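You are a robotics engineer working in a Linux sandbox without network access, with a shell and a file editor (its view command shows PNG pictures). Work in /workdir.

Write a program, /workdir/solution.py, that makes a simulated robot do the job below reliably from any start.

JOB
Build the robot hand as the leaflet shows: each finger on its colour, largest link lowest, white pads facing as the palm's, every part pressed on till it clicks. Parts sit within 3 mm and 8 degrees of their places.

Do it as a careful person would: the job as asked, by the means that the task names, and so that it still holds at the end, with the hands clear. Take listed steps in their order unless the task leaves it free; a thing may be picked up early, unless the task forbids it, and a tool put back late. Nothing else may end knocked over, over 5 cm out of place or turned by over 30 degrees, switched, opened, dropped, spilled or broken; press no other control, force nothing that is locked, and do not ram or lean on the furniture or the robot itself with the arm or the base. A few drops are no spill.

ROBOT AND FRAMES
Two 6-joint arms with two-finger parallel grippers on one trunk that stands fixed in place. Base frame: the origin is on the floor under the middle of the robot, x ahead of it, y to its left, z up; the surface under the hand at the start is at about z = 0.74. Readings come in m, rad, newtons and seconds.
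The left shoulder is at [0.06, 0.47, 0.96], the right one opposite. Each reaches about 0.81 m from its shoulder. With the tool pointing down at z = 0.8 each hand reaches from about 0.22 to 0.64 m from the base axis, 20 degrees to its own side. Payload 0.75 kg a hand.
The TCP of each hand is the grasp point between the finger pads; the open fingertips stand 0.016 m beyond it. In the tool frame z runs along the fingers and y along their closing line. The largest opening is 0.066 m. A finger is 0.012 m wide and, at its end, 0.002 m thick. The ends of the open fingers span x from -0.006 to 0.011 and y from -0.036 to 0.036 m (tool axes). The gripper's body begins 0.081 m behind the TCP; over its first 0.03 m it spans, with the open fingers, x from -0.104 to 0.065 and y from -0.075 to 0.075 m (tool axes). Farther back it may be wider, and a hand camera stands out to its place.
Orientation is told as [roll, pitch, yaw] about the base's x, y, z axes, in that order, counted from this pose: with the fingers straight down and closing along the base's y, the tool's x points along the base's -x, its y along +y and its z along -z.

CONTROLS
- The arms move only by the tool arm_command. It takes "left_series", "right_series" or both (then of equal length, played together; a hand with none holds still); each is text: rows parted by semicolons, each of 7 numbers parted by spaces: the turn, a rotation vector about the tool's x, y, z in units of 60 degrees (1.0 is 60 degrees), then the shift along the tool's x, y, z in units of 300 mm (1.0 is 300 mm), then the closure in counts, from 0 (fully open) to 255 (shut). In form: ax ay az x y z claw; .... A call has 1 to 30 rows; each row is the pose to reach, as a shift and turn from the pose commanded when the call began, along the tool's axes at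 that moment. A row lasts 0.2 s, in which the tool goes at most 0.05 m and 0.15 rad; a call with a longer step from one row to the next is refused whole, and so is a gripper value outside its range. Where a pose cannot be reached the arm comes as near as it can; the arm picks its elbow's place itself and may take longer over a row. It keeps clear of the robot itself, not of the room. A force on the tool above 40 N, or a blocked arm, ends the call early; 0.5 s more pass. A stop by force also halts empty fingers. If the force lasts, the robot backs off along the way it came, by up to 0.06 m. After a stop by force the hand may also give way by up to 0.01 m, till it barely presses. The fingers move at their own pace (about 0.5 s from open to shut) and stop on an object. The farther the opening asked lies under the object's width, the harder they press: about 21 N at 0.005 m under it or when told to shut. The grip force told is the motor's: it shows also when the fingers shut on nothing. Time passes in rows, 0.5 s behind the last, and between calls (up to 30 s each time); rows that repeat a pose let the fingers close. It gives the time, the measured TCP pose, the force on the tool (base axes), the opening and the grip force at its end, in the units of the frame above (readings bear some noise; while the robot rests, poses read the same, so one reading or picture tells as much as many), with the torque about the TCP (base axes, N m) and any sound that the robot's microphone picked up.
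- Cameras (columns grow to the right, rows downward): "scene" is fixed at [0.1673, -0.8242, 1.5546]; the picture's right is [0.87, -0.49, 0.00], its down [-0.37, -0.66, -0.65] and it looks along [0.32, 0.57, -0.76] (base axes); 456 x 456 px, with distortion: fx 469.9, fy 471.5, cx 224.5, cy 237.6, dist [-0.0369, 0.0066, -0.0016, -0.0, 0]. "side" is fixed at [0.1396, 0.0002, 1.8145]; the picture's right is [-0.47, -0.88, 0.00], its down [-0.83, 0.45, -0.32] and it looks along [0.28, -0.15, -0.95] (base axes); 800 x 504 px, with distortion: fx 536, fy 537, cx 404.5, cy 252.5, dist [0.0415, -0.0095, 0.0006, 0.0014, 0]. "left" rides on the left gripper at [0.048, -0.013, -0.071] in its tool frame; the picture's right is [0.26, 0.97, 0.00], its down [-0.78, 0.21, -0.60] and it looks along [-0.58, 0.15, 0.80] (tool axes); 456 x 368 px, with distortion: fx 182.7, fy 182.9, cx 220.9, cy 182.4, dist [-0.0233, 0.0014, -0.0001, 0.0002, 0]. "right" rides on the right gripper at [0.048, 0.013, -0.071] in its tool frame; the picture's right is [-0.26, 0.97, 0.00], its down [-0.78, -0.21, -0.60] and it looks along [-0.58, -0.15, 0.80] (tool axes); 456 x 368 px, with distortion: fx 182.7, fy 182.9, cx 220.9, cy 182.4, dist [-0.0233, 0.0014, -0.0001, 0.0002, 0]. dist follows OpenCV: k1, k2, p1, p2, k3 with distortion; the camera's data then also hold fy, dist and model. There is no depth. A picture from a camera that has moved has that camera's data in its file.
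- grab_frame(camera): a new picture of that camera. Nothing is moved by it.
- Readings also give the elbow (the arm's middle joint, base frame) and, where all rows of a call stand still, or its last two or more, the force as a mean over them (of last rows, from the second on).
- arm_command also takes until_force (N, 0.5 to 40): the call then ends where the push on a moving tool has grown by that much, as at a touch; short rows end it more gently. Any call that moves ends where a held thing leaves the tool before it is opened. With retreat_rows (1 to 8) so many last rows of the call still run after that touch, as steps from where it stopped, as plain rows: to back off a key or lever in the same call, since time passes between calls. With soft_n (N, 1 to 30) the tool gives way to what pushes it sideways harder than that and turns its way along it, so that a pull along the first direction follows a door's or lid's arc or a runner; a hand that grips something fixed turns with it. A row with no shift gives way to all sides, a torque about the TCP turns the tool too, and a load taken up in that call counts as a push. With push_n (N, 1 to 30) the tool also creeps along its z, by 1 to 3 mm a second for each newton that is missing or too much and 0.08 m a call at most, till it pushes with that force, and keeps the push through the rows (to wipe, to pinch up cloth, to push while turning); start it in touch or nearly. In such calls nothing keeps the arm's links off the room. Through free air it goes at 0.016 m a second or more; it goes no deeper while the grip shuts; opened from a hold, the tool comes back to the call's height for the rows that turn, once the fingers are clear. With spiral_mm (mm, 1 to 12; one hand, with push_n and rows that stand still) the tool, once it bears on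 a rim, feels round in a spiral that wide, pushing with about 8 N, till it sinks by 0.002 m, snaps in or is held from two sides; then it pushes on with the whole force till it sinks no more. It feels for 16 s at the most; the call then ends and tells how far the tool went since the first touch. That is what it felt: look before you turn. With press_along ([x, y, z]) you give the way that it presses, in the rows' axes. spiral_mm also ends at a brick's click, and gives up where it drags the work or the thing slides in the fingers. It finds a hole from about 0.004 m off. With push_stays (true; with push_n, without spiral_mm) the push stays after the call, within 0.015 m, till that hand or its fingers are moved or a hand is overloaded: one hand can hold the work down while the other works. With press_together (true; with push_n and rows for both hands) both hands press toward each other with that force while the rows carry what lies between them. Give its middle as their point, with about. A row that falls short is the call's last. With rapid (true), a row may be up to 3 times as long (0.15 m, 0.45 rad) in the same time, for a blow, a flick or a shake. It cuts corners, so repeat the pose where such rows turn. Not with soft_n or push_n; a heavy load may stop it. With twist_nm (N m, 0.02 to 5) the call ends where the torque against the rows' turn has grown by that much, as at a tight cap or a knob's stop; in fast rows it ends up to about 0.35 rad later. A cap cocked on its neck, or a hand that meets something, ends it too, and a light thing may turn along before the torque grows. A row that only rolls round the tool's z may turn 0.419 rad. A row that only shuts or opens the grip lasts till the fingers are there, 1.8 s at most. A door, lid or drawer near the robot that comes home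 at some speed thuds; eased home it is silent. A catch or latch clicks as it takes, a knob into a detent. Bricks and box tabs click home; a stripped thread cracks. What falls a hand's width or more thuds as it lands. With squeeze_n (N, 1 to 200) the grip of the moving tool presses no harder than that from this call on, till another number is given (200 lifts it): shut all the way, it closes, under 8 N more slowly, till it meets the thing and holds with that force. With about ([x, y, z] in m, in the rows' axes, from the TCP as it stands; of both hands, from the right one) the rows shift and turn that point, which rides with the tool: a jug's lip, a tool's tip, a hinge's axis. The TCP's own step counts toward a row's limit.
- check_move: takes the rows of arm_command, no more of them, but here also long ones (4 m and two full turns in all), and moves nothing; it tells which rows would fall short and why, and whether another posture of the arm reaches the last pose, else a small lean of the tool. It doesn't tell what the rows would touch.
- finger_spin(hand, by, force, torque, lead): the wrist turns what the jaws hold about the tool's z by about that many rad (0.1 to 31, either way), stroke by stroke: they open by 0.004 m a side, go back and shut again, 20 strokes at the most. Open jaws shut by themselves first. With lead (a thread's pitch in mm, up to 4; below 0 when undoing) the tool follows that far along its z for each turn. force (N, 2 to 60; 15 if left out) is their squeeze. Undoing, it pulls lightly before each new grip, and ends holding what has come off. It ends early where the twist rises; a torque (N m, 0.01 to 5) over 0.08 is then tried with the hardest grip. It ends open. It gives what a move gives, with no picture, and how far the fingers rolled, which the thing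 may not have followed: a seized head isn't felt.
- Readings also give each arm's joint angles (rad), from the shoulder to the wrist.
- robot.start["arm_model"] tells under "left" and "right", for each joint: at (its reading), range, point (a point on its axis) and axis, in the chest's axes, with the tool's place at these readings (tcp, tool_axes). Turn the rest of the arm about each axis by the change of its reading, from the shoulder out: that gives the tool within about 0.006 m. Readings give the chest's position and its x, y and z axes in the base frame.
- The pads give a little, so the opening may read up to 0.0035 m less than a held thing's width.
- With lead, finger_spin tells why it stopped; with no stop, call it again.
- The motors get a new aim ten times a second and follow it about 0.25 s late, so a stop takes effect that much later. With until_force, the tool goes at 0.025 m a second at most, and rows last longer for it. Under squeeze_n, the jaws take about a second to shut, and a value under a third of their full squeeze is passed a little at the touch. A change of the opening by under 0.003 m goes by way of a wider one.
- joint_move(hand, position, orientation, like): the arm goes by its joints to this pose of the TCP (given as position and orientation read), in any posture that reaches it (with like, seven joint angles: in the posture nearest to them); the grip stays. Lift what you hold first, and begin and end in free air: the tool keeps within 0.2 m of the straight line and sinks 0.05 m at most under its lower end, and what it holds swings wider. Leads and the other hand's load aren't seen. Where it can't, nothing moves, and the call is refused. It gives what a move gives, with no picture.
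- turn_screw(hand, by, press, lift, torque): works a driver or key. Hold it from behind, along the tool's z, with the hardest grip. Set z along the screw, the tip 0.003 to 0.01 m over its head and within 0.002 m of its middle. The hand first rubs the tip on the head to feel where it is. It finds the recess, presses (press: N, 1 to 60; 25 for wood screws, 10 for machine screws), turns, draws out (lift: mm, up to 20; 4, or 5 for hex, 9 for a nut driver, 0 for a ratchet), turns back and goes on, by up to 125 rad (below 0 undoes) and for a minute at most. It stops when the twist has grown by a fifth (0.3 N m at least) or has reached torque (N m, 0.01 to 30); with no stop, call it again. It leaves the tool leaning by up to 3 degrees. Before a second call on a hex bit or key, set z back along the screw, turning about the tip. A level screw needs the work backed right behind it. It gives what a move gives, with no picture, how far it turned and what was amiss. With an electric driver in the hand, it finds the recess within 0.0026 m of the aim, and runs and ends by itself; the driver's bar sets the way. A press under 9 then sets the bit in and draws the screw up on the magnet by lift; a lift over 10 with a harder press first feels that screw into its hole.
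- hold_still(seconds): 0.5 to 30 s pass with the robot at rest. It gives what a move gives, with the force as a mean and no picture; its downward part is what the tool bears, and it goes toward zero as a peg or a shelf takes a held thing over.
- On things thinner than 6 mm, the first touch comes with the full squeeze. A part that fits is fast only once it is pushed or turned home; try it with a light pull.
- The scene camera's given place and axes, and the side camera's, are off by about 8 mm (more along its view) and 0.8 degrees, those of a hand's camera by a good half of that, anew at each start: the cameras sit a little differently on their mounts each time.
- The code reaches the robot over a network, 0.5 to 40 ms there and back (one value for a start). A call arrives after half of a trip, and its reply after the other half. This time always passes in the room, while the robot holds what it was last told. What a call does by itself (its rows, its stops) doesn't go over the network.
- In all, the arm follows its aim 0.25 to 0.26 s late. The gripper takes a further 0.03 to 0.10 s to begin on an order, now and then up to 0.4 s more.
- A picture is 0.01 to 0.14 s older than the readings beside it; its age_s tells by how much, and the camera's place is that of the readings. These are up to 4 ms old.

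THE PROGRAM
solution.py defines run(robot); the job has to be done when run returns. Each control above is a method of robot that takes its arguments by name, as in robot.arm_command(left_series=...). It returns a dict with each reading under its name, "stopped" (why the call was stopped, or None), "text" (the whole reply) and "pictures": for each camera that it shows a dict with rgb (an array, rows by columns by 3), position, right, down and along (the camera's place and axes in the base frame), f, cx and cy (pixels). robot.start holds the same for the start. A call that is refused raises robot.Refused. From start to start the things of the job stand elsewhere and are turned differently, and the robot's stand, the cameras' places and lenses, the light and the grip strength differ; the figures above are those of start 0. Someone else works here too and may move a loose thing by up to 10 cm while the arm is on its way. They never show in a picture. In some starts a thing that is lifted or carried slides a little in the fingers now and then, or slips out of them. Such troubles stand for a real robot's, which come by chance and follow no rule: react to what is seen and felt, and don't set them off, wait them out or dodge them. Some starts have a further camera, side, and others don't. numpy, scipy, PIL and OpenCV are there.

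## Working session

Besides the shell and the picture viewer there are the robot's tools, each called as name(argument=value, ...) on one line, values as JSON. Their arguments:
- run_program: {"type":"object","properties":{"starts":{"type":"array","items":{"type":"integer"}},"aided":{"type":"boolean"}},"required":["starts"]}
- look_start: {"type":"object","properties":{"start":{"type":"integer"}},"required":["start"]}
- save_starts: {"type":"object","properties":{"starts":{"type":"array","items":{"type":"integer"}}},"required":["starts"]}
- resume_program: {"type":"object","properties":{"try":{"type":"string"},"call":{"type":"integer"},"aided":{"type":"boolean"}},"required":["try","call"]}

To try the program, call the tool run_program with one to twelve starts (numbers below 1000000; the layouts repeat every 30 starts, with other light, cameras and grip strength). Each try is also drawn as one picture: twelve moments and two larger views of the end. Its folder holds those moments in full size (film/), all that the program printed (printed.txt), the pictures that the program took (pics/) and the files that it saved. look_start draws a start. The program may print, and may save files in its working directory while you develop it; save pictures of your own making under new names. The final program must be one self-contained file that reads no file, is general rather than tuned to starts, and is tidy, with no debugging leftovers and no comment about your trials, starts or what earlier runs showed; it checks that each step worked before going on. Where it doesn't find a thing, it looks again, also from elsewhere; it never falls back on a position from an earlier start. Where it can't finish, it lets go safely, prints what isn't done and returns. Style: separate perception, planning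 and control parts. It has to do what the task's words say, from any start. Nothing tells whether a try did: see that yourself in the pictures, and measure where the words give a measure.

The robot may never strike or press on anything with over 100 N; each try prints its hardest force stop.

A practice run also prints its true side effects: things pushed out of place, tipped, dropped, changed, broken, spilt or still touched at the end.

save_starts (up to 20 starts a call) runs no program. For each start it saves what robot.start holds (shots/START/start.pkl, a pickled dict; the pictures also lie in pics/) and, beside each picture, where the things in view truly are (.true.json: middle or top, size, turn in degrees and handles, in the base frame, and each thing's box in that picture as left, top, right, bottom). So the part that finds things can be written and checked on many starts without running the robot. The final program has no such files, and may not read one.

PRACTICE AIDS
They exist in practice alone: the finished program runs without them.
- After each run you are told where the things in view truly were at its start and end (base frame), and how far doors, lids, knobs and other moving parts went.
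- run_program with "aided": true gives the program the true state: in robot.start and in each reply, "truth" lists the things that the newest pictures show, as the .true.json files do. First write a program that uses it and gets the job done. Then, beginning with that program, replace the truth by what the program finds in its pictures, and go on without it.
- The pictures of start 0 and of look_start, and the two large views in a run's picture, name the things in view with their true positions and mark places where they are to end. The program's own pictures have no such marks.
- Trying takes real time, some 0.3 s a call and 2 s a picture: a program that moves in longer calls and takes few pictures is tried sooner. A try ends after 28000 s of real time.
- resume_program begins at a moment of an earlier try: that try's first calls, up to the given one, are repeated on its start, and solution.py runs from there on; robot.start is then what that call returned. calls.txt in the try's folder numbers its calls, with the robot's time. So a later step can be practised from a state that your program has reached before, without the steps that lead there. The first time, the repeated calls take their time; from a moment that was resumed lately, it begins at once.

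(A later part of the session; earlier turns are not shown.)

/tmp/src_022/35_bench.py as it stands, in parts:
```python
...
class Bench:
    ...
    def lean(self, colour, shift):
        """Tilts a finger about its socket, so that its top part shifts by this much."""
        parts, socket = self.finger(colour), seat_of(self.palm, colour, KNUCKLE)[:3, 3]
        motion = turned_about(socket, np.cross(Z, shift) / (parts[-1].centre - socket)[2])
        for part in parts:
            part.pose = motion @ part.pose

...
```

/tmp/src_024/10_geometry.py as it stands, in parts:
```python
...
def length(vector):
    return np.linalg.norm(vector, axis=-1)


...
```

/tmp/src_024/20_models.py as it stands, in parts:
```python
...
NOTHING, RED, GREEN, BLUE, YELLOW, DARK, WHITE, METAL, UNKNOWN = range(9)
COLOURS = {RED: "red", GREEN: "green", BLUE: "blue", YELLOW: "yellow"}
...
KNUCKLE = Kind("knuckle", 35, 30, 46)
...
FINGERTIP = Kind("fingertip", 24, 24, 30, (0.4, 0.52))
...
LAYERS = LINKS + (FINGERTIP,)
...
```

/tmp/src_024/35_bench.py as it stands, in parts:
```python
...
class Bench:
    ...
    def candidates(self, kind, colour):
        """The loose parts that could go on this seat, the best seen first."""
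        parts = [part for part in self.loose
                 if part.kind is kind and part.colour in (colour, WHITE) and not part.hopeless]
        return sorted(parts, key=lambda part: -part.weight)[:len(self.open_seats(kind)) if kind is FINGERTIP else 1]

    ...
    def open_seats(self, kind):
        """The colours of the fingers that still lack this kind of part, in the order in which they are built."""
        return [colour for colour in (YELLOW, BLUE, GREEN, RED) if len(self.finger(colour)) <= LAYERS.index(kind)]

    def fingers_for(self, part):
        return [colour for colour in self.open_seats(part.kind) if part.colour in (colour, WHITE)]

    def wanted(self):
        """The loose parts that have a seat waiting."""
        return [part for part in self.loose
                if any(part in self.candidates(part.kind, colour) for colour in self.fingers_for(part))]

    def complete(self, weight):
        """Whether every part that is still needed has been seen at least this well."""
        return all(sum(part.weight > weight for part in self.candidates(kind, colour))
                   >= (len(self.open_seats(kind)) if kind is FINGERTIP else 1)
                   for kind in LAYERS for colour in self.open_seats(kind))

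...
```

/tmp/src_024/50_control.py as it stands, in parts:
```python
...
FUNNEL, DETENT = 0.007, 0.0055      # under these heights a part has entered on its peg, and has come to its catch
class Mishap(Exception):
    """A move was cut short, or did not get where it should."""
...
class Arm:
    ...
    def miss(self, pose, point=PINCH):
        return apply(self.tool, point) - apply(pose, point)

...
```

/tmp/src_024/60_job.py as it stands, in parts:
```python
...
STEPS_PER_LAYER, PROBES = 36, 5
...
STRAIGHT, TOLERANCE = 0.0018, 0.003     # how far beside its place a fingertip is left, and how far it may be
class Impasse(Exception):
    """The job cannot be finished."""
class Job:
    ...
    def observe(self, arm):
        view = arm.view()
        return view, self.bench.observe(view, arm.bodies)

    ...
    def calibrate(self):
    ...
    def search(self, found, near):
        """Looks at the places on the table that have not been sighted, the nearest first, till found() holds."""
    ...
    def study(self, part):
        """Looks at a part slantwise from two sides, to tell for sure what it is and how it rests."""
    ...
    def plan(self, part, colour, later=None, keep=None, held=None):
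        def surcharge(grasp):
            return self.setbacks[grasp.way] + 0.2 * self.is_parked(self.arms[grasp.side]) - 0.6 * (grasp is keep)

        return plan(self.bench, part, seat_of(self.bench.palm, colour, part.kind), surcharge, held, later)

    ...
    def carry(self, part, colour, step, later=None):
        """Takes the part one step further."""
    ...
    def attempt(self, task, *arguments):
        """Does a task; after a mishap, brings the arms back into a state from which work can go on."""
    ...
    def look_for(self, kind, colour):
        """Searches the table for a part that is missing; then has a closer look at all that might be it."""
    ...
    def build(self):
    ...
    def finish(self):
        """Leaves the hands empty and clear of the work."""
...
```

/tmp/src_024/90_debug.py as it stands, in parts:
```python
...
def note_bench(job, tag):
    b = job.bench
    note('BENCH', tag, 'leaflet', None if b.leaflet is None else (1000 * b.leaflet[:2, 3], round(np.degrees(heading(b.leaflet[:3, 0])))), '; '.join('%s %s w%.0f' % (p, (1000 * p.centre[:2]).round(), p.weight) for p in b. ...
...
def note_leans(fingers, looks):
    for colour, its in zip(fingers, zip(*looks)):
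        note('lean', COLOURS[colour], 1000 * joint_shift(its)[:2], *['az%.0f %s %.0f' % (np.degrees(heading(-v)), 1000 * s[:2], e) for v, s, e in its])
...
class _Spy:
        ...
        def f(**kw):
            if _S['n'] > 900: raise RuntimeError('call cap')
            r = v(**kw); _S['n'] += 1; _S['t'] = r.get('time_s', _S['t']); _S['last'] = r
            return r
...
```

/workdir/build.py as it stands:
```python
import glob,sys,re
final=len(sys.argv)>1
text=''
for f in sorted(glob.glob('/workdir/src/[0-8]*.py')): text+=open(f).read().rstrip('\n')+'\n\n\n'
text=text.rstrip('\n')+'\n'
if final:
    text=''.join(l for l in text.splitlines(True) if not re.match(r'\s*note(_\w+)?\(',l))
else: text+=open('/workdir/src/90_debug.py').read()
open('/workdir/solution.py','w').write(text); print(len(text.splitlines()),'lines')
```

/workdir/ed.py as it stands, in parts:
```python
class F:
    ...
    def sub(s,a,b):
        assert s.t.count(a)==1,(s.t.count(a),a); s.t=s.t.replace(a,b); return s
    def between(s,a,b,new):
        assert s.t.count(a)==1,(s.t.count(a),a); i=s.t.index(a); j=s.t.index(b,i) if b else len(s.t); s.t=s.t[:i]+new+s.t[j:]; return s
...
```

View /tmp/s.png

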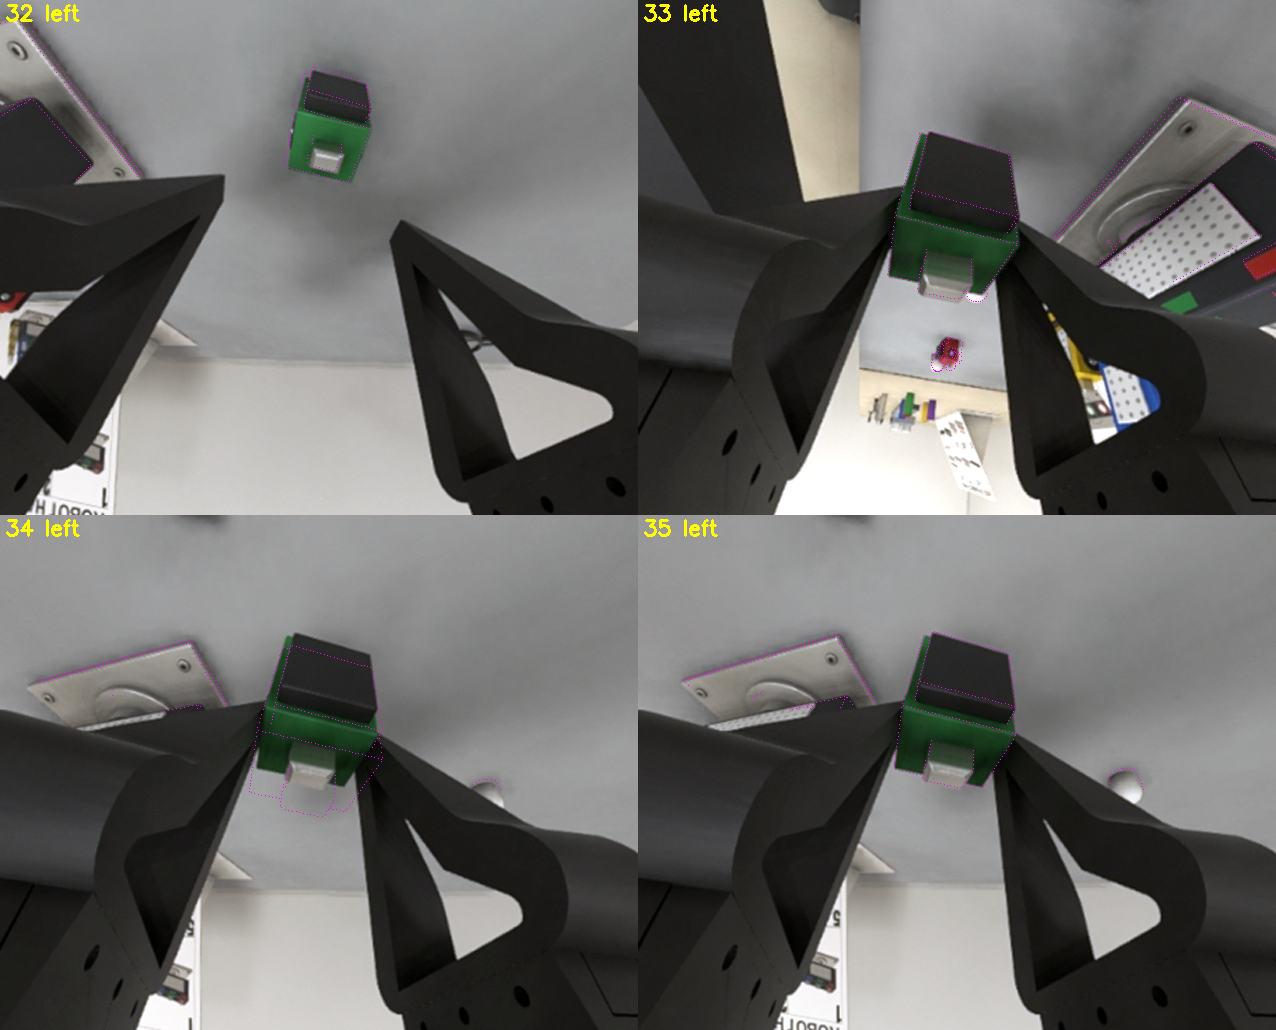

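```bash
cd /workdir; cat > /tmp/e.py <<'E'
from ed import F
with F('35') as f:
    f.between('    def complete(self, weight):', '    def observe(self', '''    def lacks(self, kind, colour):
        """Whether too few parts for this open seat, and for those like it, have been seen well."""
        needed = len(self.open_seats(kind)) if kind is FINGERTIP else 1
        return sum(part.weight > WELL_SEEN for part in self.candidates(kind, colour)) < needed

    def lacking(self):
        return [(kind, colour) for kind in LAYERS for colour in self.open_seats(kind) if self.lacks(kind, colour)]

''')
    f.sub('class Bench:', 'WELL_SEEN = 3\n\n\nclass Bench:')
with F('50') as f:
    f.sub('FUNNEL, DETENT = 0.007, 0.0055 ', 'FUNNEL, DETENT = 0.009, 0.0055 ')
    f.sub('(DETENT if force > 16 or length((miss - lowest)[:2]) > 0.002 else FUNNEL)', '(DETENT if force > 16 else FUNNEL)')
    f.sub('lowest = self.miss(goal, foot)\n', 'lowest = self.miss(goal, foot)[2]\n')
    f.sub('np.clip(lowest[2], 0, 0.003)', 'np.clip(lowest, 0, 0.003)')
    f.sub('''miss[2] < lowest[2] - 0.001:
                lowest = miss
''', '''miss[2] < lowest - 0.001:
                lowest = miss[2]
''')
with F('60') as f:
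    f.sub('STEPS_PER_LAYER, PROBES = 36, 5', 'STEPS_PER_LAYER, PROBES, SEARCHES, SHIFTS_PER_PART = 48, 5, 3, 4')
    f.sub('self.search(lambda: self.bench.complete(3), palm[:3, 3])', 'self.search(lambda: not self.bench.lacking(), palm[:3, 3])')
    f.sub('''        note_leans(fingers, looks)
''', '''        if len(looks) < 2:
            raise Mishap("the hand cannot be looked at from two sides")
        note_leans(fingers, looks)
''')
    f.sub('''    def make_room(self):
''', '''    def keep_track(self):
        """Looks for one part that has gone missing, or at one that is in doubt. Whether there was none."""
        for kind, colour in self.bench.lacking():
            if not self.setbacks[name_of(kind, colour)]:
                self.look_for(kind, colour)
                return False
        for part in self.bench.wanted():
            if part.doubtful:
                self.study(part)
                return False
        return True

    def make_room(self):
''')
    f.sub('''            if length(part.centre - bench.palm[:3, 3]) > 0.3:
                continue
''', '''            if length(part.centre - bench.palm[:3, 3]) > 0.3 or self.setbacks[part] >= SHIFTS_PER_PART:
                continue
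''')
    f.sub('''                colour = bench.fingers_for(part)[0]
                step = self.plan(part, colour, later)
''', '''                self.setbacks[part] += 1
                colour = bench.fingers_for(part)[0]
                step = self.plan(part, colour, later)
''')
    f.sub('return self.study(part) if part.doubtful else self.carry(part, colour, step)', 'return self.carry(part, colour, step)')
    f.between('    def look_for(self', '    def build(self)', '''    def look_for(self, kind, colour):
        """Searches the table for a part that is missing; then has a closer look at all that might be it."""
        bench, name = self.bench, name_of(kind, colour)
        if self.setbacks[name] >= SEARCHES:
            raise Impasse(f"no {name} is to be found within reach")
        bench.sighted[:], bench.tumbled = False, True
        self.search(lambda: not bench.lacks(kind, colour), bench.lost_at.get(name, bench.palm[:3, 3]))
        self.setbacks[name] += bench.lacks(kind, colour)
        for part in sorted(bench.loose, key=lambda part: part.weight):
            alike_in_colour = part.colour == (WHITE if kind is FINGERTIP else colour)
            if alike_in_colour and part in bench.loose and bench.lacks(kind, colour):
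                part.hopeless = False
                self.study(part)

    def build_layer(self, kind):
        for _ in range(STEPS_PER_LAYER):
            if self.bench.open_seats(kind) and self.attempt(self.keep_track) and self.attempt(self.make_room):
                self.attempt(self.advance, kind)
            if self.jostled and kind is not KNUCKLE:
                self.true_up()
        if self.bench.open_seats(kind):
            raise Impasse(f"not every {kind.name} would go on")
        self.calibrate()
        note_bench(self, kind.name)

    def true_up(self):
        """Checks the hand, and straightens the fingers that lean. Gives the colours of those that are still off."""
        self.jostled = False
        for rounds_left in (4, 3, 2, 1, 0):
            leans = self.insist(self.inspect)
            off = [colour for colour in leans if length(leans[colour]) > (STRAIGHT if rounds_left else TOLERANCE)]
            if not off or not rounds_left:
                return off
            for colour in off:
                self.attempt(self.straighten, colour, leans[colour])

''')
    f.between('    def build(self)', '    def finish(self)', '''    def build(self):
        self.insist(self.survey)
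        for kind in LAYERS:
            self.build_layer(kind)
        off = self.true_up()
        if off:
            raise Impasse(f"not every finger stands upright ({', '.join(COLOURS[colour] for colour in off)})")

''')
    f.sub('''        raise Impasse(last)

''', '''        raise Impasse(last)

    def insist(self, task):
        """Attempts a task till it gives a result."""
        for _ in range(3):
            result = self.attempt(task)
            if result is not None:
                return result
        raise Impasse(f"the arms are hindered when they are to {task.__name__} the hand")

''')
    f.sub('''        note_bench(self, "survey")
''', '''        note_bench(self, "survey")
        return self.bench
''')
    f.sub('''the leaflet and the parts."""''', '''the leaflet and the parts. Gives the bench."""''')
with F('20') as f:
    f.sub('''        return self.kind.name if self.kind is FINGERTIP else f"{COLOURS[self.colour]} {self.kind.name}"''', '''        return name_of(self.kind, self.colour)''')
    f.sub('''@dataclass(eq=False)
class Part:''', '''def name_of(kind, colour):
    return kind.name if kind is FINGERTIP else f"{COLOURS[colour]} {kind.name}"


@dataclass(eq=False)
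class Part:''')
E
python /tmp/e.py; awk 'length>120{print FILENAME": "FNR}' src/[1-6]*.py; grep -n "Gives the bench" src/60_job.py
```

```text
109:        """Finds the cameras' mounts, the palm, the joints' zero errors, the leaflet and the parts. Gives the bench."""
```

```bash
cd /workdir; python build.py
```

```text
2307 lines
```

run_program(starts=[309,323,324,325,326,327,328,329,339,333,335,341], aided=true)

```text
start 309: the program ran to its end; ended at 1197 s after 490 calls; force stops 0; side effects: none; picture: runs/025_start309/film.png
truly, at the start (base frame, m): red knuckle middle [0.315, -0.304, 0.768], turned -124.0 degrees; red long link middle [0.36, -0.46, 0.763], turned -76.0 degrees; red short link middle [0.536, -0.293, 0.758], turned 102.0 degrees; fingertip middle [0.465, 0.003, 0.755], turned -82.0 degrees; green knuckle middle [0.389, 0.054, 0.768], turned -99.0 degrees; green long link middle [0.481, -0.266, 0.763], turned 40.0 degrees; green short link middle [0.309, -0.224, 0.758], turned -31.0 degrees; fingertip middle [0.308, -0.113, 0.755], turned 145.0 degrees; blue knuckle middle [0.571, -0.118, 0.768], turned -100.0 degrees; blue long link middle [0.552, -0.355, 0.763], turned -129.0 degrees; blue short link middle [0.624, 0.011, 0.758], turned -138.0 degrees; fingertip middle [0.376, 0.118, 0.755], turned 135.0 degrees; yellow knuckle middle [0.651, 0.235, 0.768], turned -155.0 degrees; yellow long link middle [0.488, -0.398, 0.763], turned 136.0 degrees; yellow short link middle [0.376, -0.163, 0.758], turned 144.0 degrees; fingertip middle [0.574, -0.225, 0.755], turned -110.0 degrees
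truly, at the end (base frame, m): red knuckle middle [0.477, -0.058, 0.864], turned -91.0 degrees; red long link middle [0.477, -0.058, 0.905], turned -90.0 degrees; red short link middle [0.474, -0.057, 0.935], turned -91.0 degrees; fingertip middle [0.475, -0.11, 0.957], turned -30.0 degrees; green knuckle middle [0.477, -0.11, 0.863], turned -90.0 degrees; green long link middle [0.477, -0.11, 0.904], turned -90.0 degrees; green short link middle [0.474, -0.11, 0.935], turned -90.0 degrees; fingertip middle [0.475, -0.218, 0.914], turned 34.0 degrees; blue knuckle middle [0.477, -0.162, 0.864], turned -90.0 degrees; blue long link middle [0.477, -0.162, 0.905], turned -90.0 degrees; blue short link middle [0.474, -0.162, 0.935], turned -91.0 degrees; fingertip middle [0.475, -0.057, 0.957], turned -8.0 degrees; yellow knuckle middle [0.477, -0.218, 0.82], turned -90.0 degrees; yellow long link middle [0.477, -0.218, 0.861], turned -90.0 degrees; yellow short link middle [0.474, -0.218, 0.892], turned -90.0 degrees; fingertip middle [0.475, -0.162, 0.957], turned -142.0 degrees
The hand is built.

start 323: the program ran to its end; ended at 1393 s after 597 calls; force stops 0; side effects: none; picture: runs/025_start323/film.png
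truly, at the start (base frame, m): red knuckle middle [0.284, 0.025, 0.768], turned 67.0 degrees; red long link middle [0.253, -0.432, 0.763], turned 67.0 degrees; red short link middle [0.289, -0.104, 0.758], turned -179.0 degrees; fingertip middle [0.4, 0.186, 0.755], turned 10.0 degrees; green knuckle middle [0.442, 0.242, 0.768], turned -122.0 degrees; green long link middle [0.479, -0.166, 0.763], turned 174.0 degrees; green short link middle [0.511, 0.161, 0.758], turned -8.0 degrees; fingertip middle [0.412, -0.331, 0.755], turned 70.0 degrees; blue knuckle middle [0.495, -0.064, 0.768], turned -160.0 degrees; blue long link middle [0.326, -0.372, 0.763], turned 71.0 degrees; blue short link middle [0.248, 0.242, 0.758], turned 122.0 degrees; fingertip middle [0.311, 0.122, 0.755], turned 33.0 degrees; yellow knuckle middle [0.34, 0.415, 0.768], turned 58.0 degrees; yellow long link middle [0.369, -0.142, 0.763], turned 50.0 degrees; yellow short link middle [0.329, 0.206, 0.758], turned 52.0 degrees; fingertip middle [0.451, 0.418, 0.755], turned -154.0 degrees
truly, at the end (base frame, m): red knuckle middle [0.428, 0.092, 0.864], turned -90.0 degrees; red long link middle [0.427, 0.092, 0.905], turned -90.0 degrees; red short link middle [0.424, 0.092, 0.935], turned -90.0 degrees; fingertip middle [0.425, 0.039, 0.957], turned -51.0 degrees; green knuckle middle [0.427, 0.04, 0.864], turned -90.0 degrees; green long link middle [0.427, 0.039, 0.905], turned -91.0 degrees; green short link middle [0.424, 0.039, 0.935], turned -90.0 degrees; fingertip middle [0.425, -0.068, 0.914], turned 113.0 degrees; blue knuckle middle [0.427, -0.012, 0.863], turned -90.0 degrees; blue long link middle [0.428, -0.012, 0.904], turned -90.0 degrees; blue short link middle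 [0.424, -0.012, 0.935], turned -90.0 degrees; fingertip middle [0.425, -0.012, 0.957], turned 85.0 degrees; yellow knuckle middle [0.427, -0.068, 0.82], turned -91.0 degrees; yellow long link middle [0.427, -0.068, 0.861], turned -91.0 degrees; yellow short link middle [0.424, -0.068, 0.892], turned -90.0 degrees; fingertip middle [0.425, 0.092, 0.957], turned 123.0 degrees
The hand is built.

start 324: the program ran to its end; ended at 2250 s after 748 calls; force stops 0; side effects: none; picture: runs/025_start324/film.png
truly, at the start (base frame, m): red knuckle middle [0.3, 0.016, 0.768], turned 3.0 degrees; red long link middle [0.379, -0.118, 0.763], turned -97.0 degrees; red short link middle [0.377, -0.024, 0.758], turned 129.0 degrees; fingertip middle [0.318, 0.165, 0.755], turned -71.0 degrees; green knuckle middle [0.296, 0.249, 0.768], turned 142.0 degrees; green long link middle [0.452, -0.193, 0.763], turned -10.0 degrees; green short link middle [0.554, 0.19, 0.758], turned 87.0 degrees; fingertip middle [0.382, 0.023, 0.755], turned 15.0 degrees; blue knuckle middle [0.351, 0.111, 0.768], turned 81.0 degrees; blue long link middle [0.511, -0.168, 0.763], turned 143.0 degrees; blue short link middle [0.371, 0.299, 0.758], turned -8.0 degrees; fingertip middle [0.279, 0.42, 0.755], turned 6.0 degrees; yellow knuckle middle [0.514, 0.276, 0.768], turned 100.0 degrees; yellow long link middle [0.443, -0.252, 0.763], turned -120.0 degrees; yellow short link middle [0.395, 0.566, 0.758], turned 84.0 degrees; fingertip middle [0.507, 0.114, 0.755], turned 124.0 degrees
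truly, at the end (base frame, m): red knuckle middle [0.428, 0.192, 0.864], turned -90.0 degrees; red long link middle [0.379, -0.118, 0.763], turned -97.0 degrees; red short link middle [0.377, -0.024, 0.758], turned 129.0 degrees; fingertip middle [0.318, 0.165, 0.755], turned -71.0 degrees; green knuckle middle [0.428, 0.14, 0.863], turned -89.0 degrees; green short link middle [0.554, 0.19, 0.758], turned 87.0 degrees; fingertip middle [0.382, 0.023, 0.755], turned 15.0 degrees; blue knuckle middle [0.428, 0.088, 0.863], turned -90.0 degrees; blue long link middle [0.427, 0.088, 0.905], turned -90.0 degrees; blue short link middle [0.371, 0.299, 0.758], turned -8.0 degrees; fingertip middle [0.279, 0.42, 0.755], turned 6.0 degrees; yellow knuckle middle [0.427, 0.032, 0.821], turned -91.0 degrees; yellow long link middle [0.427, 0.032, 0.862], turned -91.0 degrees; yellow short link middle [0.395, 0.566, 0.758], turned 84.0 degrees; fingertip middle [0.507, 0.114, 0.755], turned 124.0 degrees; green vial middle [0.375, -0.715, 0.771], turned -90.0 degrees
Not done: not every long link would go on. Parts that are not on the hand: red long link, yellow short link, blue short link, green short link, red short link, yellow fingertip, blue fingertip, green fingertip, red fingertip.

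start 325: the program ran to its end; ended at 1145 s after 517 calls; force stops 0; side effects: none; picture: runs/025_start325/film.png
truly, at the start (base frame, m): red knuckle middle [0.418, -0.126, 0.768], turned -127.0 degrees; red long link middle [0.34, -0.346, 0.763], turned 136.0 degrees; red short link middle [0.599, -0.203, 0.758], turned -106.0 degrees; fingertip middle [0.389, 0.234, 0.755], turned 162.0 degrees; green knuckle middle [0.604, 0.289, 0.768], turned -135.0 degrees; green long link middle [0.517, -0.451, 0.763], turned -63.0 degrees; green short link middle [0.581, -0.142, 0.758], turned 88.0 degrees; fingertip middle [0.44, -0.365, 0.755], turned -143.0 degrees; blue knuckle middle [0.349, -0.253, 0.768], turned -32.0 degrees; blue long link middle [0.303, -0.147, 0.763], turned 135.0 degrees; blue short link middle [0.366, 0.427, 0.758], turned -25.0 degrees; fingertip middle [0.47, 0.181, 0.755], turned 49.0 degrees; yellow knuckle middle [0.661, 0.114, 0.768], turned -120.0 degrees; yellow long link middle [0.521, -0.16, 0.763], turned 63.0 degrees; yellow short link middle [0.519, 0.218, 0.758], turned 159.0 degrees; fingertip middle [0.408, 0.105, 0.755], turned -172.0 degrees
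truly, at the end (base frame, m): red knuckle middle [0.478, 0.042, 0.864], turned -90.0 degrees; red long link middle [0.478, 0.042, 0.905], turned -90.0 degrees; red short link middle [0.475, 0.042, 0.935], turned -90.0 degrees; fingertip middle [0.475, -0.062, 0.957], turned 11.0 degrees; green knuckle middle [0.478, -0.01, 0.864], turned -90.0 degrees; green long link middle [0.478, -0.011, 0.905], turned -90.0 degrees; green short link middle [0.474, -0.011, 0.935], turned -89.0 degrees; fingertip middle [0.475, -0.118, 0.914], turned 114.0 degrees; blue knuckle middle [0.477, -0.062, 0.864], turned -90.0 degrees; blue long link middle [0.477, -0.062, 0.905], turned -90.0 degrees; blue short link middle [0.474, -0.062, 0.935], turned -90.0 degrees; fingertip middle [0.475, -0.011, 0.957], turned 58.0 degrees; yellow knuckle middle [0.478, -0.118, 0.821], turned -90.0 degrees; yellow long link middle [0.478, -0.118, 0.861], turned -90.0 degrees; yellow short link middle [0.474, -0.118, 0.892], turned -90.0 degrees; fingertip middle [0.476, 0.042, 0.957], turned -44.0 degrees
The hand is built.

start 326: the program ran to its end; ended at 1029 s after 479 calls; force stops 0; side effects: none; picture: runs/025_start326/film.png
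truly, at the start (base frame, m): red knuckle middle [0.293, -0.241, 0.768], turned -27.0 degrees; red long link middle [0.21, -0.531, 0.763], turned 178.0 degrees; red short link middle [0.54, -0.192, 0.758], turned -7.0 degrees; fingertip middle [0.339, 0.043, 0.755], turned -114.0 degrees; green knuckle middle [0.524, -0.108, 0.768], turned 81.0 degrees; green long link middle [0.496, -0.296, 0.763], turned -34.0 degrees; green short link middle [0.391, 0.196, 0.758], turned 135.0 degrees; fingertip middle [0.289, -0.311, 0.755], turned -58.0 degrees; blue knuckle middle [0.287, -0.385, 0.768], turned -86.0 degrees; blue long link middle [0.395, -0.479, 0.763], turned 78.0 degrees; blue short link middle [0.256, -0.143, 0.758], turned -164.0 degrees; fingertip middle [0.464, 0.032, 0.755], turned 59.0 degrees; yellow knuckle middle [0.455, -0.102, 0.768], turned 107.0 degrees; yellow long link middle [0.422, -0.558, 0.763], turned -140.0 degrees; yellow short link middle [0.625, 0.154, 0.758], turned -49.0 degrees; fingertip middle [0.482, -0.161, 0.755], turned 129.0 degrees
truly, at the end (base frame, m): red knuckle middle [0.377, -0.058, 0.864], turned -90.0 degrees; red long link middle [0.378, -0.059, 0.905], turned -90.0 degrees; red short link middle [0.374, -0.059, 0.935], turned -90.0 degrees; fingertip middle [0.375, -0.11, 0.957], turned -54.0 degrees; green knuckle middle [0.377, -0.11, 0.864], turned -90.0 degrees; green long link middle [0.377, -0.11, 0.905], turned -91.0 degrees; green short link middle [0.374, -0.11, 0.935], turned -90.0 degrees; fingertip middle [0.375, -0.162, 0.957], turned -35.0 degrees; blue knuckle middle [0.377, -0.162, 0.864], turned -90.0 degrees; blue long link middle [0.377, -0.162, 0.904], turned -90.0 degrees; blue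 short link middle [0.374, -0.162, 0.935], turned -91.0 degrees; fingertip middle [0.375, -0.059, 0.957], turned 154.0 degrees; yellow knuckle middle [0.377, -0.218, 0.821], turned -90.0 degrees; yellow long link middle [0.378, -0.218, 0.862], turned -90.0 degrees; yellow short link middle [0.374, -0.218, 0.892], turned -90.0 degrees; fingertip middle [0.375, -0.218, 0.914], turned 38.0 degrees
The hand is built.

start 327: the program ran to its end; ended at 1142 s after 470 calls; force stops 0; side effects: none; picture: runs/025_start327/film.png
truly, at the start (base frame, m): red knuckle middle [0.218, 0.001, 0.768], turned 149.0 degrees; red long link middle [0.482, -0.039, 0.763], turned -171.0 degrees; red short link middle [0.349, -0.184, 0.758], turned -14.0 degrees; fingertip middle [0.341, 0.188, 0.755], turned 109.0 degrees; green knuckle middle [0.541, 0.128, 0.768], turned 172.0 degrees; green long link middle [0.321, -0.248, 0.763], turned 34.0 degrees; green short link middle [0.469, 0.119, 0.758], turned -33.0 degrees; fingertip middle [0.506, -0.2, 0.755], turned -44.0 degrees; blue knuckle middle [0.352, -0.11, 0.768], turned 162.0 degrees; blue long link middle [0.325, -0.313, 0.763], turned 76.0 degrees; blue short link middle [0.222, 0.192, 0.758], turned 25.0 degrees; fingertip middle [0.272, 0.008, 0.755], turned 83.0 degrees; yellow knuckle middle [0.373, 0.264, 0.768], turned -82.0 degrees; yellow long link middle [0.389, -0.054, 0.763], turned 101.0 degrees; yellow short link middle [0.222, 0.322, 0.758], turned 49.0 degrees; fingertip middle [0.286, 0.058, 0.755], turned 5.0 degrees
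truly, at the end (base frame, m): red knuckle middle [0.378, 0.142, 0.863], turned -90.0 degrees; red long link middle [0.378, 0.142, 0.904], turned -90.0 degrees; red short link middle [0.374, 0.142, 0.935], turned -90.0 degrees; fingertip middle [0.375, 0.142, 0.957], turned 135.0 degrees; green knuckle middle [0.378, 0.09, 0.864], turned -90.0 degrees; green long link middle [0.378, 0.09, 0.904], turned -90.0 degrees; green short link middle [0.374, 0.09, 0.935], turned -90.0 degrees; fingertip middle [0.375, -0.019, 0.914], turned -64.0 degrees; blue knuckle middle [0.378, 0.038, 0.864], turned -90.0 degrees; blue long link middle [0.378, 0.038, 0.905], turned -90.0 degrees; blue short link middle [0.374, 0.037, 0.935], turned -90.0 degrees; fingertip middle [0.375, 0.037, 0.957], turned 107.0 degrees; yellow knuckle middle [0.377, -0.018, 0.821], turned -89.0 degrees; yellow long link middle [0.377, -0.018, 0.862], turned -90.0 degrees; yellow short link middle [0.374, -0.019, 0.892], turned -90.0 degrees; fingertip middle [0.375, 0.09, 0.957], turned 172.0 degrees
The hand is built.

start 328: the program ran to its end; ended at 919 s after 430 calls; force stops 0; side effects: none; picture: runs/025_start328/film.png
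truly, at the start (base frame, m): red knuckle middle [0.422, -0.494, 0.768], turned -152.0 degrees; red long link middle [0.494, -0.446, 0.763], turned -73.0 degrees; red short link middle [0.24, -0.239, 0.758], turned 173.0 degrees; fingertip middle [0.328, 0.15, 0.755], turned -95.0 degrees; green knuckle middle [0.499, -0.266, 0.768], turned 89.0 degrees; green long link middle [0.263, -0.689, 0.763], turned 53.0 degrees; green short link middle [0.491, -0.061, 0.758], turned 98.0 degrees; fingertip middle [0.277, -0.322, 0.755], turned 27.0 degrees; blue knuckle middle [0.325, -0.391, 0.768], turned -129.0 degrees; blue long link middle [0.388, -0.083, 0.763], turned 41.0 degrees; blue short link middle [0.212, -0.157, 0.758], turned -114.0 degrees; fingertip middle [0.289, -0.182, 0.755], turned -83.0 degrees; yellow knuckle middle [0.276, 0.034, 0.768], turned 62.0 degrees; yellow long link middle [0.215, -0.534, 0.763], turned 67.0 degrees; yellow short link middle [0.3, -0.103, 0.758], turned 180.0 degrees; fingertip middle [0.49, -0.168, 0.755], turned -25.0 degrees
truly, at the end (base frame, m): red knuckle middle [0.377, -0.158, 0.864], turned -90.0 degrees; red long link middle [0.378, -0.158, 0.904], turned -91.0 degrees; red short link middle [0.374, -0.158, 0.935], turned -91.0 degrees; fingertip middle [0.375, -0.158, 0.957], turned 12.0 degrees; green knuckle middle [0.377, -0.21, 0.864], turned -90.0 degrees; green long link middle [0.377, -0.21, 0.904], turned -90.0 degrees; green short link middle [0.374, -0.21, 0.935], turned -90.0 degrees; fingertip middle [0.375, -0.262, 0.957], turned -27.0 degrees; blue knuckle middle [0.377, -0.262, 0.863], turned -90.0 degrees; blue long link middle [0.377, -0.262, 0.904], turned -90.0 degrees; blue short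 link middle [0.374, -0.262, 0.935], turned -90.0 degrees; fingertip middle [0.375, -0.21, 0.957], turned -73.0 degrees; yellow knuckle middle [0.377, -0.318, 0.82], turned -90.0 degrees; yellow long link middle [0.377, -0.318, 0.861], turned -90.0 degrees; yellow short link middle [0.374, -0.318, 0.892], turned -90.0 degrees; fingertip middle [0.375, -0.318, 0.914], turned 11.0 degrees
The hand is built.

start 329: the program ran to its end; ended at 1057 s after 484 calls; force stops 0; side effects: none; picture: runs/025_start329/film.png
truly, at the start (base frame, m): red knuckle middle [0.354, -0.201, 0.768], turned -46.0 degrees; red long link middle [0.55, -0.225, 0.763], turned -55.0 degrees; red short link middle [0.476, -0.293, 0.758], turned -97.0 degrees; fingertip middle [0.473, 0.078, 0.755], turned 171.0 degrees; green knuckle middle [0.299, -0.104, 0.768], turned 73.0 degrees; green long link middle [0.258, -0.217, 0.763], turned 97.0 degrees; green short link middle [0.542, 0.109, 0.758], turned 151.0 degrees; fingertip middle [0.389, -0.398, 0.755], turned -99.0 degrees; blue knuckle middle [0.296, -0.273, 0.768], turned 83.0 degrees; blue long link middle [0.31, -0.337, 0.763], turned 59.0 degrees; blue short link middle [0.608, 0.163, 0.758], turned 129.0 degrees; fingertip middle [0.337, 0.019, 0.755], turned -1.0 degrees; yellow knuckle middle [0.392, 0.129, 0.768], turned -22.0 degrees; yellow long link middle [0.456, -0.468, 0.763], turned -28.0 degrees; yellow short link middle [0.595, -0.03, 0.758], turned 179.0 degrees; fingertip middle [0.331, 0.341, 0.755], turned 143.0 degrees
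truly, at the end (base frame, m): red knuckle middle [0.427, -0.008, 0.864], turned -90.0 degrees; red long link middle [0.427, -0.007, 0.905], turned -90.0 degrees; red short link middle [0.424, -0.007, 0.935], turned -90.0 degrees; fingertip middle [0.425, -0.007, 0.957], turned 154.0 degrees; green knuckle middle [0.427, -0.06, 0.864], turned -91.0 degrees; green long link middle [0.427, -0.059, 0.905], turned -91.0 degrees; green short link middle [0.424, -0.059, 0.935], turned -90.0 degrees; fingertip middle [0.425, -0.169, 0.914], turned -119.0 degrees; blue knuckle middle [0.427, -0.112, 0.863], turned -90.0 degrees; blue long link middle [0.427, -0.112, 0.904], turned -90.0 degrees; blue short link middle [0.424, -0.112, 0.935], turned -91.0 degrees; fingertip middle [0.425, -0.112, 0.957], turned 57.0 degrees; yellow knuckle middle [0.427, -0.168, 0.821], turned -90.0 degrees; yellow long link middle [0.427, -0.168, 0.862], turned -90.0 degrees; yellow short link middle [0.424, -0.168, 0.892], turned -90.0 degrees; fingertip middle [0.425, -0.058, 0.957], turned -18.0 degrees
The hand is built.

start 339: the program ran to its end; ended at 924 s after 433 calls; force stops 0; side effects: none; picture: runs/025_start339/film.png
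truly, at the start (base frame, m): red knuckle middle [0.315, -0.304, 0.768], turned -124.0 degrees; red long link middle [0.361, -0.46, 0.763], turned -76.0 degrees; red short link middle [0.536, -0.293, 0.758], turned 102.0 degrees; fingertip middle [0.465, 0.003, 0.755], turned -82.0 degrees; green knuckle middle [0.389, 0.054, 0.768], turned -99.0 degrees; green long link middle [0.481, -0.266, 0.763], turned 41.0 degrees; green short link middle [0.309, -0.224, 0.758], turned -31.0 degrees; fingertip middle [0.308, -0.113, 0.755], turned 145.0 degrees; blue knuckle middle [0.571, -0.117, 0.768], turned -100.0 degrees; blue long link middle [0.552, -0.354, 0.763], turned -129.0 degrees; blue short link middle [0.624, 0.012, 0.758], turned -138.0 degrees; fingertip middle [0.376, 0.118, 0.755], turned 135.0 degrees; yellow knuckle middle [0.651, 0.235, 0.768], turned -155.0 degrees; yellow long link middle [0.488, -0.397, 0.763], turned 136.0 degrees; yellow short link middle [0.376, -0.163, 0.758], turned 144.0 degrees; fingertip middle [0.574, -0.225, 0.755], turned -110.0 degrees
truly, at the end (base frame, m): red knuckle middle [0.478, -0.058, 0.863], turned -90.0 degrees; red long link middle [0.478, -0.058, 0.904], turned -90.0 degrees; red short link middle [0.474, -0.058, 0.935], turned -90.0 degrees; fingertip middle [0.475, -0.058, 0.957], turned -103.0 degrees; green knuckle middle [0.478, -0.11, 0.864], turned -90.0 degrees; green long link middle [0.478, -0.109, 0.905], turned -89.0 degrees; green short link middle [0.474, -0.109, 0.935], turned -89.0 degrees; fingertip middle [0.475, -0.219, 0.914], turned 166.0 degrees; blue knuckle middle [0.478, -0.162, 0.864], turned -90.0 degrees; blue long link middle [0.478, -0.162, 0.905], turned -89.0 degrees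; blue short link middle [0.474, -0.162, 0.935], turned -91.0 degrees; fingertip middle [0.475, -0.109, 0.957], turned 57.0 degrees; yellow knuckle middle [0.477, -0.218, 0.821], turned -90.0 degrees; yellow long link middle [0.477, -0.218, 0.862], turned -90.0 degrees; yellow short link middle [0.474, -0.218, 0.892], turned -90.0 degrees; fingertip middle [0.475, -0.162, 0.957], turned -121.0 degrees
The hand is built.

start 333: the program ran to its end; ended at 1085 s after 496 calls; force stops 0; side effects: none; picture: runs/025_start333/film.png
truly, at the start (base frame, m): red knuckle middle [0.458, -0.285, 0.768], turned -16.0 degrees; red long link middle [0.4, -0.397, 0.763], turned -86.0 degrees; red short link middle [0.309, -0.237, 0.758], turned 1.0 degrees; fingertip middle [0.61, 0.235, 0.755], turned -86.0 degrees; green knuckle middle [0.347, -0.001, 0.768], turned 115.0 degrees; green long link middle [0.37, -0.241, 0.763], turned 36.0 degrees; green short link middle [0.397, 0.349, 0.758], turned 18.0 degrees; fingertip middle [0.554, -0.135, 0.755], turned -43.0 degrees; blue knuckle middle [0.478, -0.22, 0.768], turned 9.0 degrees; blue long link middle [0.489, -0.164, 0.763], turned -173.0 degrees; blue short link middle [0.331, 0.142, 0.758], turned -150.0 degrees; fingertip middle [0.626, -0.014, 0.755], turned 164.0 degrees; yellow knuckle middle [0.514, 0.462, 0.768], turned -5.0 degrees; yellow long link middle [0.518, -0.37, 0.763], turned 134.0 degrees; yellow short link middle [0.508, 0.201, 0.758], turned 9.0 degrees; fingertip middle [0.366, -0.081, 0.755], turned -29.0 degrees
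truly, at the end (base frame, m): red knuckle middle [0.477, 0.042, 0.864], turned -90.0 degrees; red long link middle [0.477, 0.042, 0.905], turned -89.0 degrees; red short link middle [0.474, 0.042, 0.935], turned -89.0 degrees; fingertip middle [0.475, 0.042, 0.957], turned -174.0 degrees; green knuckle middle [0.477, -0.01, 0.863], turned -90.0 degrees; green long link middle [0.478, -0.01, 0.904], turned -90.0 degrees; green short link middle [0.474, -0.01, 0.935], turned -90.0 degrees; fingertip middle [0.475, -0.01, 0.957], turned -82.0 degrees; blue knuckle middle [0.477, -0.062, 0.864], turned -89.0 degrees; blue long link middle [0.477, -0.062, 0.905], turned -90.0 degrees; blue short link middle [0.473, -0.062, 0.935], turned -91.0 degrees; fingertip middle [0.474, -0.063, 0.957], turned 102.0 degrees; yellow knuckle middle [0.477, -0.118, 0.82], turned -90.0 degrees; yellow long link middle [0.477, -0.118, 0.861], turned -90.0 degrees; yellow short link middle [0.474, -0.118, 0.892], turned -90.0 degrees; fingertip middle [0.475, -0.118, 0.914], turned -83.0 degrees
The hand is built.

start 335: the program ran to its end; ended at 884 s after 420 calls; force stops 0; side effects: none; picture: runs/025_start335/film.png
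truly, at the start (base frame, m): red knuckle middle [0.599, -0.344, 0.768], turned -72.0 degrees; red long link middle [0.358, -0.44, 0.763], turned 85.0 degrees; red short link middle [0.581, -0.151, 0.758], turned -58.0 degrees; fingertip middle [0.568, 0.171, 0.755], turned 109.0 degrees; green knuckle middle [0.446, 0.113, 0.768], turned 68.0 degrees; green long link middle [0.546, -0.285, 0.763], turned -65.0 degrees; green short link middle [0.347, 0.314, 0.758], turned -146.0 degrees; fingertip middle [0.359, -0.529, 0.755], turned -130.0 degrees; blue knuckle middle [0.531, -0.504, 0.768], turned 70.0 degrees; blue long link middle [0.524, -0.398, 0.763], turned -33.0 degrees; blue short link middle [0.268, 0.107, 0.758], turned -81.0 degrees; fingertip middle [0.325, 0.195, 0.755], turned -95.0 degrees; yellow knuckle middle [0.268, 0.168, 0.768], turned 175.0 degrees; yellow long link middle [0.478, -0.335, 0.763], turned -142.0 degrees; yellow short link middle [0.561, -0.051, 0.758], turned -76.0 degrees; fingertip middle [0.334, -0.241, 0.755], turned 122.0 degrees
truly, at the end (base frame, m): red knuckle middle [0.427, -0.058, 0.864], turned -91.0 degrees; red long link middle [0.427, -0.059, 0.905], turned -90.0 degrees; red short link middle [0.424, -0.059, 0.935], turned -90.0 degrees; fingertip middle [0.425, -0.06, 0.957], turned 10.0 degrees; green knuckle middle [0.427, -0.11, 0.863], turned -91.0 degrees; green long link middle [0.427, -0.11, 0.904], turned -90.0 degrees; green short link middle [0.424, -0.11, 0.935], turned -90.0 degrees; fingertip middle [0.425, -0.218, 0.914], turned -51.0 degrees; blue knuckle middle [0.427, -0.162, 0.863], turned -91.0 degrees; blue long link middle [0.427, -0.162, 0.904], turned -91.0 degrees; blue short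 link middle [0.424, -0.162, 0.935], turned -91.0 degrees; fingertip middle [0.425, -0.11, 0.957], turned 151.0 degrees; yellow knuckle middle [0.427, -0.218, 0.82], turned -89.0 degrees; yellow long link middle [0.427, -0.218, 0.861], turned -89.0 degrees; yellow short link middle [0.424, -0.218, 0.892], turned -90.0 degrees; fingertip middle [0.425, -0.162, 0.957], turned 20.0 degrees
The hand is built.

start 341: the program ran to its end; ended at 939 s after 450 calls; force stops 0; side effects: none; picture: runs/025_start341/film.png
truly, at the start (base frame, m): red knuckle middle [0.274, -0.217, 0.768], turned 133.0 degrees; red long link middle [0.354, -0.302, 0.763], turned -14.0 degrees; red short link middle [0.5, -0.246, 0.758], turned -125.0 degrees; fingertip middle [0.271, -0.062, 0.755], turned -54.0 degrees; green knuckle middle [0.532, -0.15, 0.768], turned -161.0 degrees; green long link middle [0.522, -0.487, 0.763], turned 12.0 degrees; green short link middle [0.547, 0.165, 0.758], turned 150.0 degrees; fingertip middle [0.411, -0.35, 0.755], turned 52.0 degrees; blue knuckle middle [0.266, -0.341, 0.768], turned 103.0 degrees; blue long link middle [0.45, -0.525, 0.763], turned 93.0 degrees; blue short link middle [0.445, 0.096, 0.758], turned 64.0 degrees; fingertip middle [0.367, 0.029, 0.755], turned -153.0 degrees; yellow knuckle middle [0.323, 0.169, 0.768], turned 149.0 degrees; yellow long link middle [0.363, -0.579, 0.763], turned -159.0 degrees; yellow short link middle [0.533, -0.084, 0.758], turned -56.0 degrees; fingertip middle [0.298, -0.01, 0.755], turned -58.0 degrees
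truly, at the end (base frame, m): red knuckle middle [0.427, -0.058, 0.863], turned -90.0 degrees; red long link middle [0.427, -0.058, 0.904], turned -91.0 degrees; red short link middle [0.424, -0.058, 0.935], turned -90.0 degrees; fingertip middle [0.425, -0.11, 0.957], turned -147.0 degrees; green knuckle middle [0.428, -0.11, 0.864], turned -90.0 degrees; green long link middle [0.428, -0.11, 0.905], turned -90.0 degrees; green short link middle [0.424, -0.11, 0.935], turned -90.0 degrees; fingertip middle [0.425, -0.218, 0.914], turned 103.0 degrees; blue knuckle middle [0.427, -0.162, 0.863], turned -90.0 degrees; blue long link middle [0.427, -0.162, 0.904], turned -90.0 degrees; blue short link middle [0.424, -0.162, 0.935], turned -90.0 degrees; fingertip middle [0.425, -0.058, 0.957], turned 127.0 degrees; yellow knuckle middle [0.427, -0.218, 0.821], turned -90.0 degrees; yellow long link middle [0.427, -0.218, 0.861], turned -90.0 degrees; yellow short link middle [0.424, -0.218, 0.892], turned -90.0 degrees; fingertip middle [0.425, -0.162, 0.957], turned -117.0 degrees
The hand is built.
```

```bash
cd /workdir; cp -r src /tmp/src_025; awk '$2>330' runs/025_start324/log.txt | cut -c1-200 | grep -vE "examine" | head -150
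```

```text
 617 335.2 c137 p33    grip [-0.1 -1.1  0.3] [-0.  -0.1  0.4] F [0.7 0.1 0.7]
 626 341.5 c141 p34 assembly 0.89 [ 0.2  0.7 -1.2] [0.2 0.3 0.2]
 626 341.5 c141 p34 in hand 0.91 [-0.2 -0.  -0.5] [-0.2  0.5  0.5] gap 33.1
 626 341.5 c141 p34 support 0.96 [ 0.  -0.1 -0. ]
 635 349.9 c147 p34    above [-0.5 -0.4  8. ] [-0.2  0.4  0.1] F [2.  1.  3.1]
 637 351.4 c148 p34    on peg [-0.3 -0.3  7.9] [ 0.1  0.1 -0. ] F [4.9 6.3 2.7]
 638 352.8 c149 p34    press 7 False [0.6 0.6 7.4] [ 0.4 -0.2  0. ] F [-3.  -3.6 -0.2]
 640 354.9 c150 p34   reply ['heard: snap']
 640 354.9 c150 p34    press 11 True [-0.1 -0.1  0.2] [ 0.3 -0.6  0.1] F [ 3.6  4.  10.1]
 642 356.2 c151 p34    flatten [ 0.1 -0.1 -0. ] [ 0.1 -0.5 -0.3] F [-2.5 -1.2 15.2]
 675 369.9 c156 p35 STEP blue long link right final cost 3.0 face -180 tilt -42 h 27 [ 514.3 -174.7  763.9]  upright [  0.  -90.  -68.4 -90. ]
 680 375.7 c159 p35    grip [-2.4 -2.6 -2.4] [-0.6  0.6  0.1] F [-1.8 -1.9  1. ]
 696 385.2 c163 p36 assembly 0.80 [ 1.3  3.3 -1.5] [0.4 1.1 0.3]
 697 385.2 c163 p36 in hand 0.86 [ 0.6  0.1 -1.5] [-0.7  0.5  0.1] gap 33.0
 698 385.2 c163 p36 support 0.90 [ 0.1 -0.1  0. ]
 708 390.8 c165 p36    above [ 0.8 -0.8 15.8] [ 0.  -0.1  0.1] F [-0.5 -0.3 -0.1]
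 709 392.1 c166 p36    on peg [ 0.6  0.9 11.4] [ 0.6  0.2 -0.4] F [-1.5 -1.5  8.5]
 711 393.2 c167 p36    press 7 False [ 0.   1.8 11.5] [ 0.9  0.4 -0.5] F [-0.4 -4.9  9.3]
 718 394.6 c169 p37 assembly 0.73 [-0.   4.4 -0.2] [-0.2 -0.5  0.4]
 722 394.6 c169 p37 in hand 0.86 [ 0.  0. -0.] [-0.4  0.1 -0.2] gap 33.0
 722 394.6 c169 p37 support 0.79 [-0.   0.1 -0.1]
 722 394.6 c169 p37 retry -0.21 [-0.5  0.8 -0.1]
 733 405.0 c173 p37    above [-0.8  0.1 13.5] [-0.1  0.4 -0.2] F [-0.6 -0.4  1.2]
 735 406.2 c174 p37    on peg [ 1.5  2.8 12.1] [ 0.8 -0.1 -0.5] F [1.2 0.3 7.4]
 736 407.5 c175 p37    press 7 False [ 2.7  2.4 12. ] [ 0.8 -0.2 -0.4] F [-1.5 -0.5  7.1]
 746 408.8 c177 p38 assembly 0.83 [ 0.4  2.9 -0.6] [-0.3  0.9  0.4]
 749 408.8 c177 p38 in hand 0.87 [ 0.  0. -0.] [-0.1 -0.  -0.1] gap 33.0
 749 408.8 c177 p38 support 0.85 [ 0.  -0.2  0. ]
 749 408.8 c177 p38 retry 1.61 [-0.2 -2.5  1.1]
 757 415.0 c179 p38    above [-0.2 -0.5 15.3] [-0.2  0.2 -0.2] F [-0.9  0.6  0.6]
 758 416.1 c180 p38    on peg [1.1 1.2 7.7] [ 0.2 -0.5 -0.2] F [0.6 0.3 3.7]
 760 417.7 c181 p38    press 7 False [0.7 1.4 4.5] [ 0.4 -0.3 -0.3] F [-0.7 -1.6  7.1]
 763 419.2 c182 p38   reply ['heard: snap']
 763 419.2 c182 p38    press 11 True [ 0.   1.1 -0.8] [ 0.2 -0.2 -0.2] F [ 1.1  2.5 14.6]
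 765 420.5 c183 p38    flatten [-0.1  1.1 -0.8] [ 0.2 -0.1 -0.2] F [-1.2 -1.7 10.7]
 786 430.9 c188 p39 STEP green long link right relay cost 2.4 face 90 tilt -0 h 21 [ 453.9 -197.6  762.2]  upright [  0.  -90.  -61.3 -90. ]
 792 437.2 c191 p39    grip [2.5 1.6 0.9] [ 0.2 -0.2  0.2] F [-2.5 -1.6  1. ]
 811 442.5 c195 p40 in hand 0.72 [-0.3 -0.2 -1. ] [-0.1  0.1  0.1] gap 26.7
 817 448.2 c197 p40    down [ 1.  -0.  -1.3] [ 0.2  0.2 -0.1] F [ 0.4 -0.9  7.3]
 838 463.7 c203 p41 STEP green long link left final cost -0.6 face 0 tilt -0 h 21 [310.8  -0.1 762.9]  upright [  0.  -90.  -75.7 -90. ]
 842 468.9 c206 p41    grip [-1.   1.6 -1.3] [0.5 0.  0.2] F [-0.4  0.4  1.7]
 855 476.8 c210 p42 assembly 0.86 [-0.2  0.2 -0. ] [-0.2 -0.1 -0.3]
 863 476.8 c210 p42 in hand 0.82 [-0.1  0.1 -0.3] [0.1 0.4 0.4] gap 32.5
 863 476.8 c210 p42 support 0.67 [ 0.  -0.9 -0. ]
 869 482.0 c212 p42    above [-0.3 -0.4 17.2] [ 0.1  0.1 -0. ] F [ 0.2 -0.7  1.7]
 870 483.3 c213 p42    on peg [ 0.6 -0.4  5.5] [-0.1 -0.1 -0. ] F [ 1.8 -1.6  6.4]
 871 484.4 c214 p42    press 7 False [ 0.9 -0.3  3.3] [-0.4 -0.4 -0. ] F [-2.9  2.5 10.4]
 873 485.7 c215 p42   reply ['heard: snap']
 873 485.7 c215 p42    press 11 True [ 0.6 -0.1  0.6] [-0.4 -0.4 -0.1] F [ 2.2 -1.5  8.2]
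 875 487.2 c216 p42    flatten [ 0.6  0.3 -0.6] [-0.3 -0.2  0.1] F [-0.4  1.4 14.2]
2962 2250.2 c748 p218 END cpu 559
```

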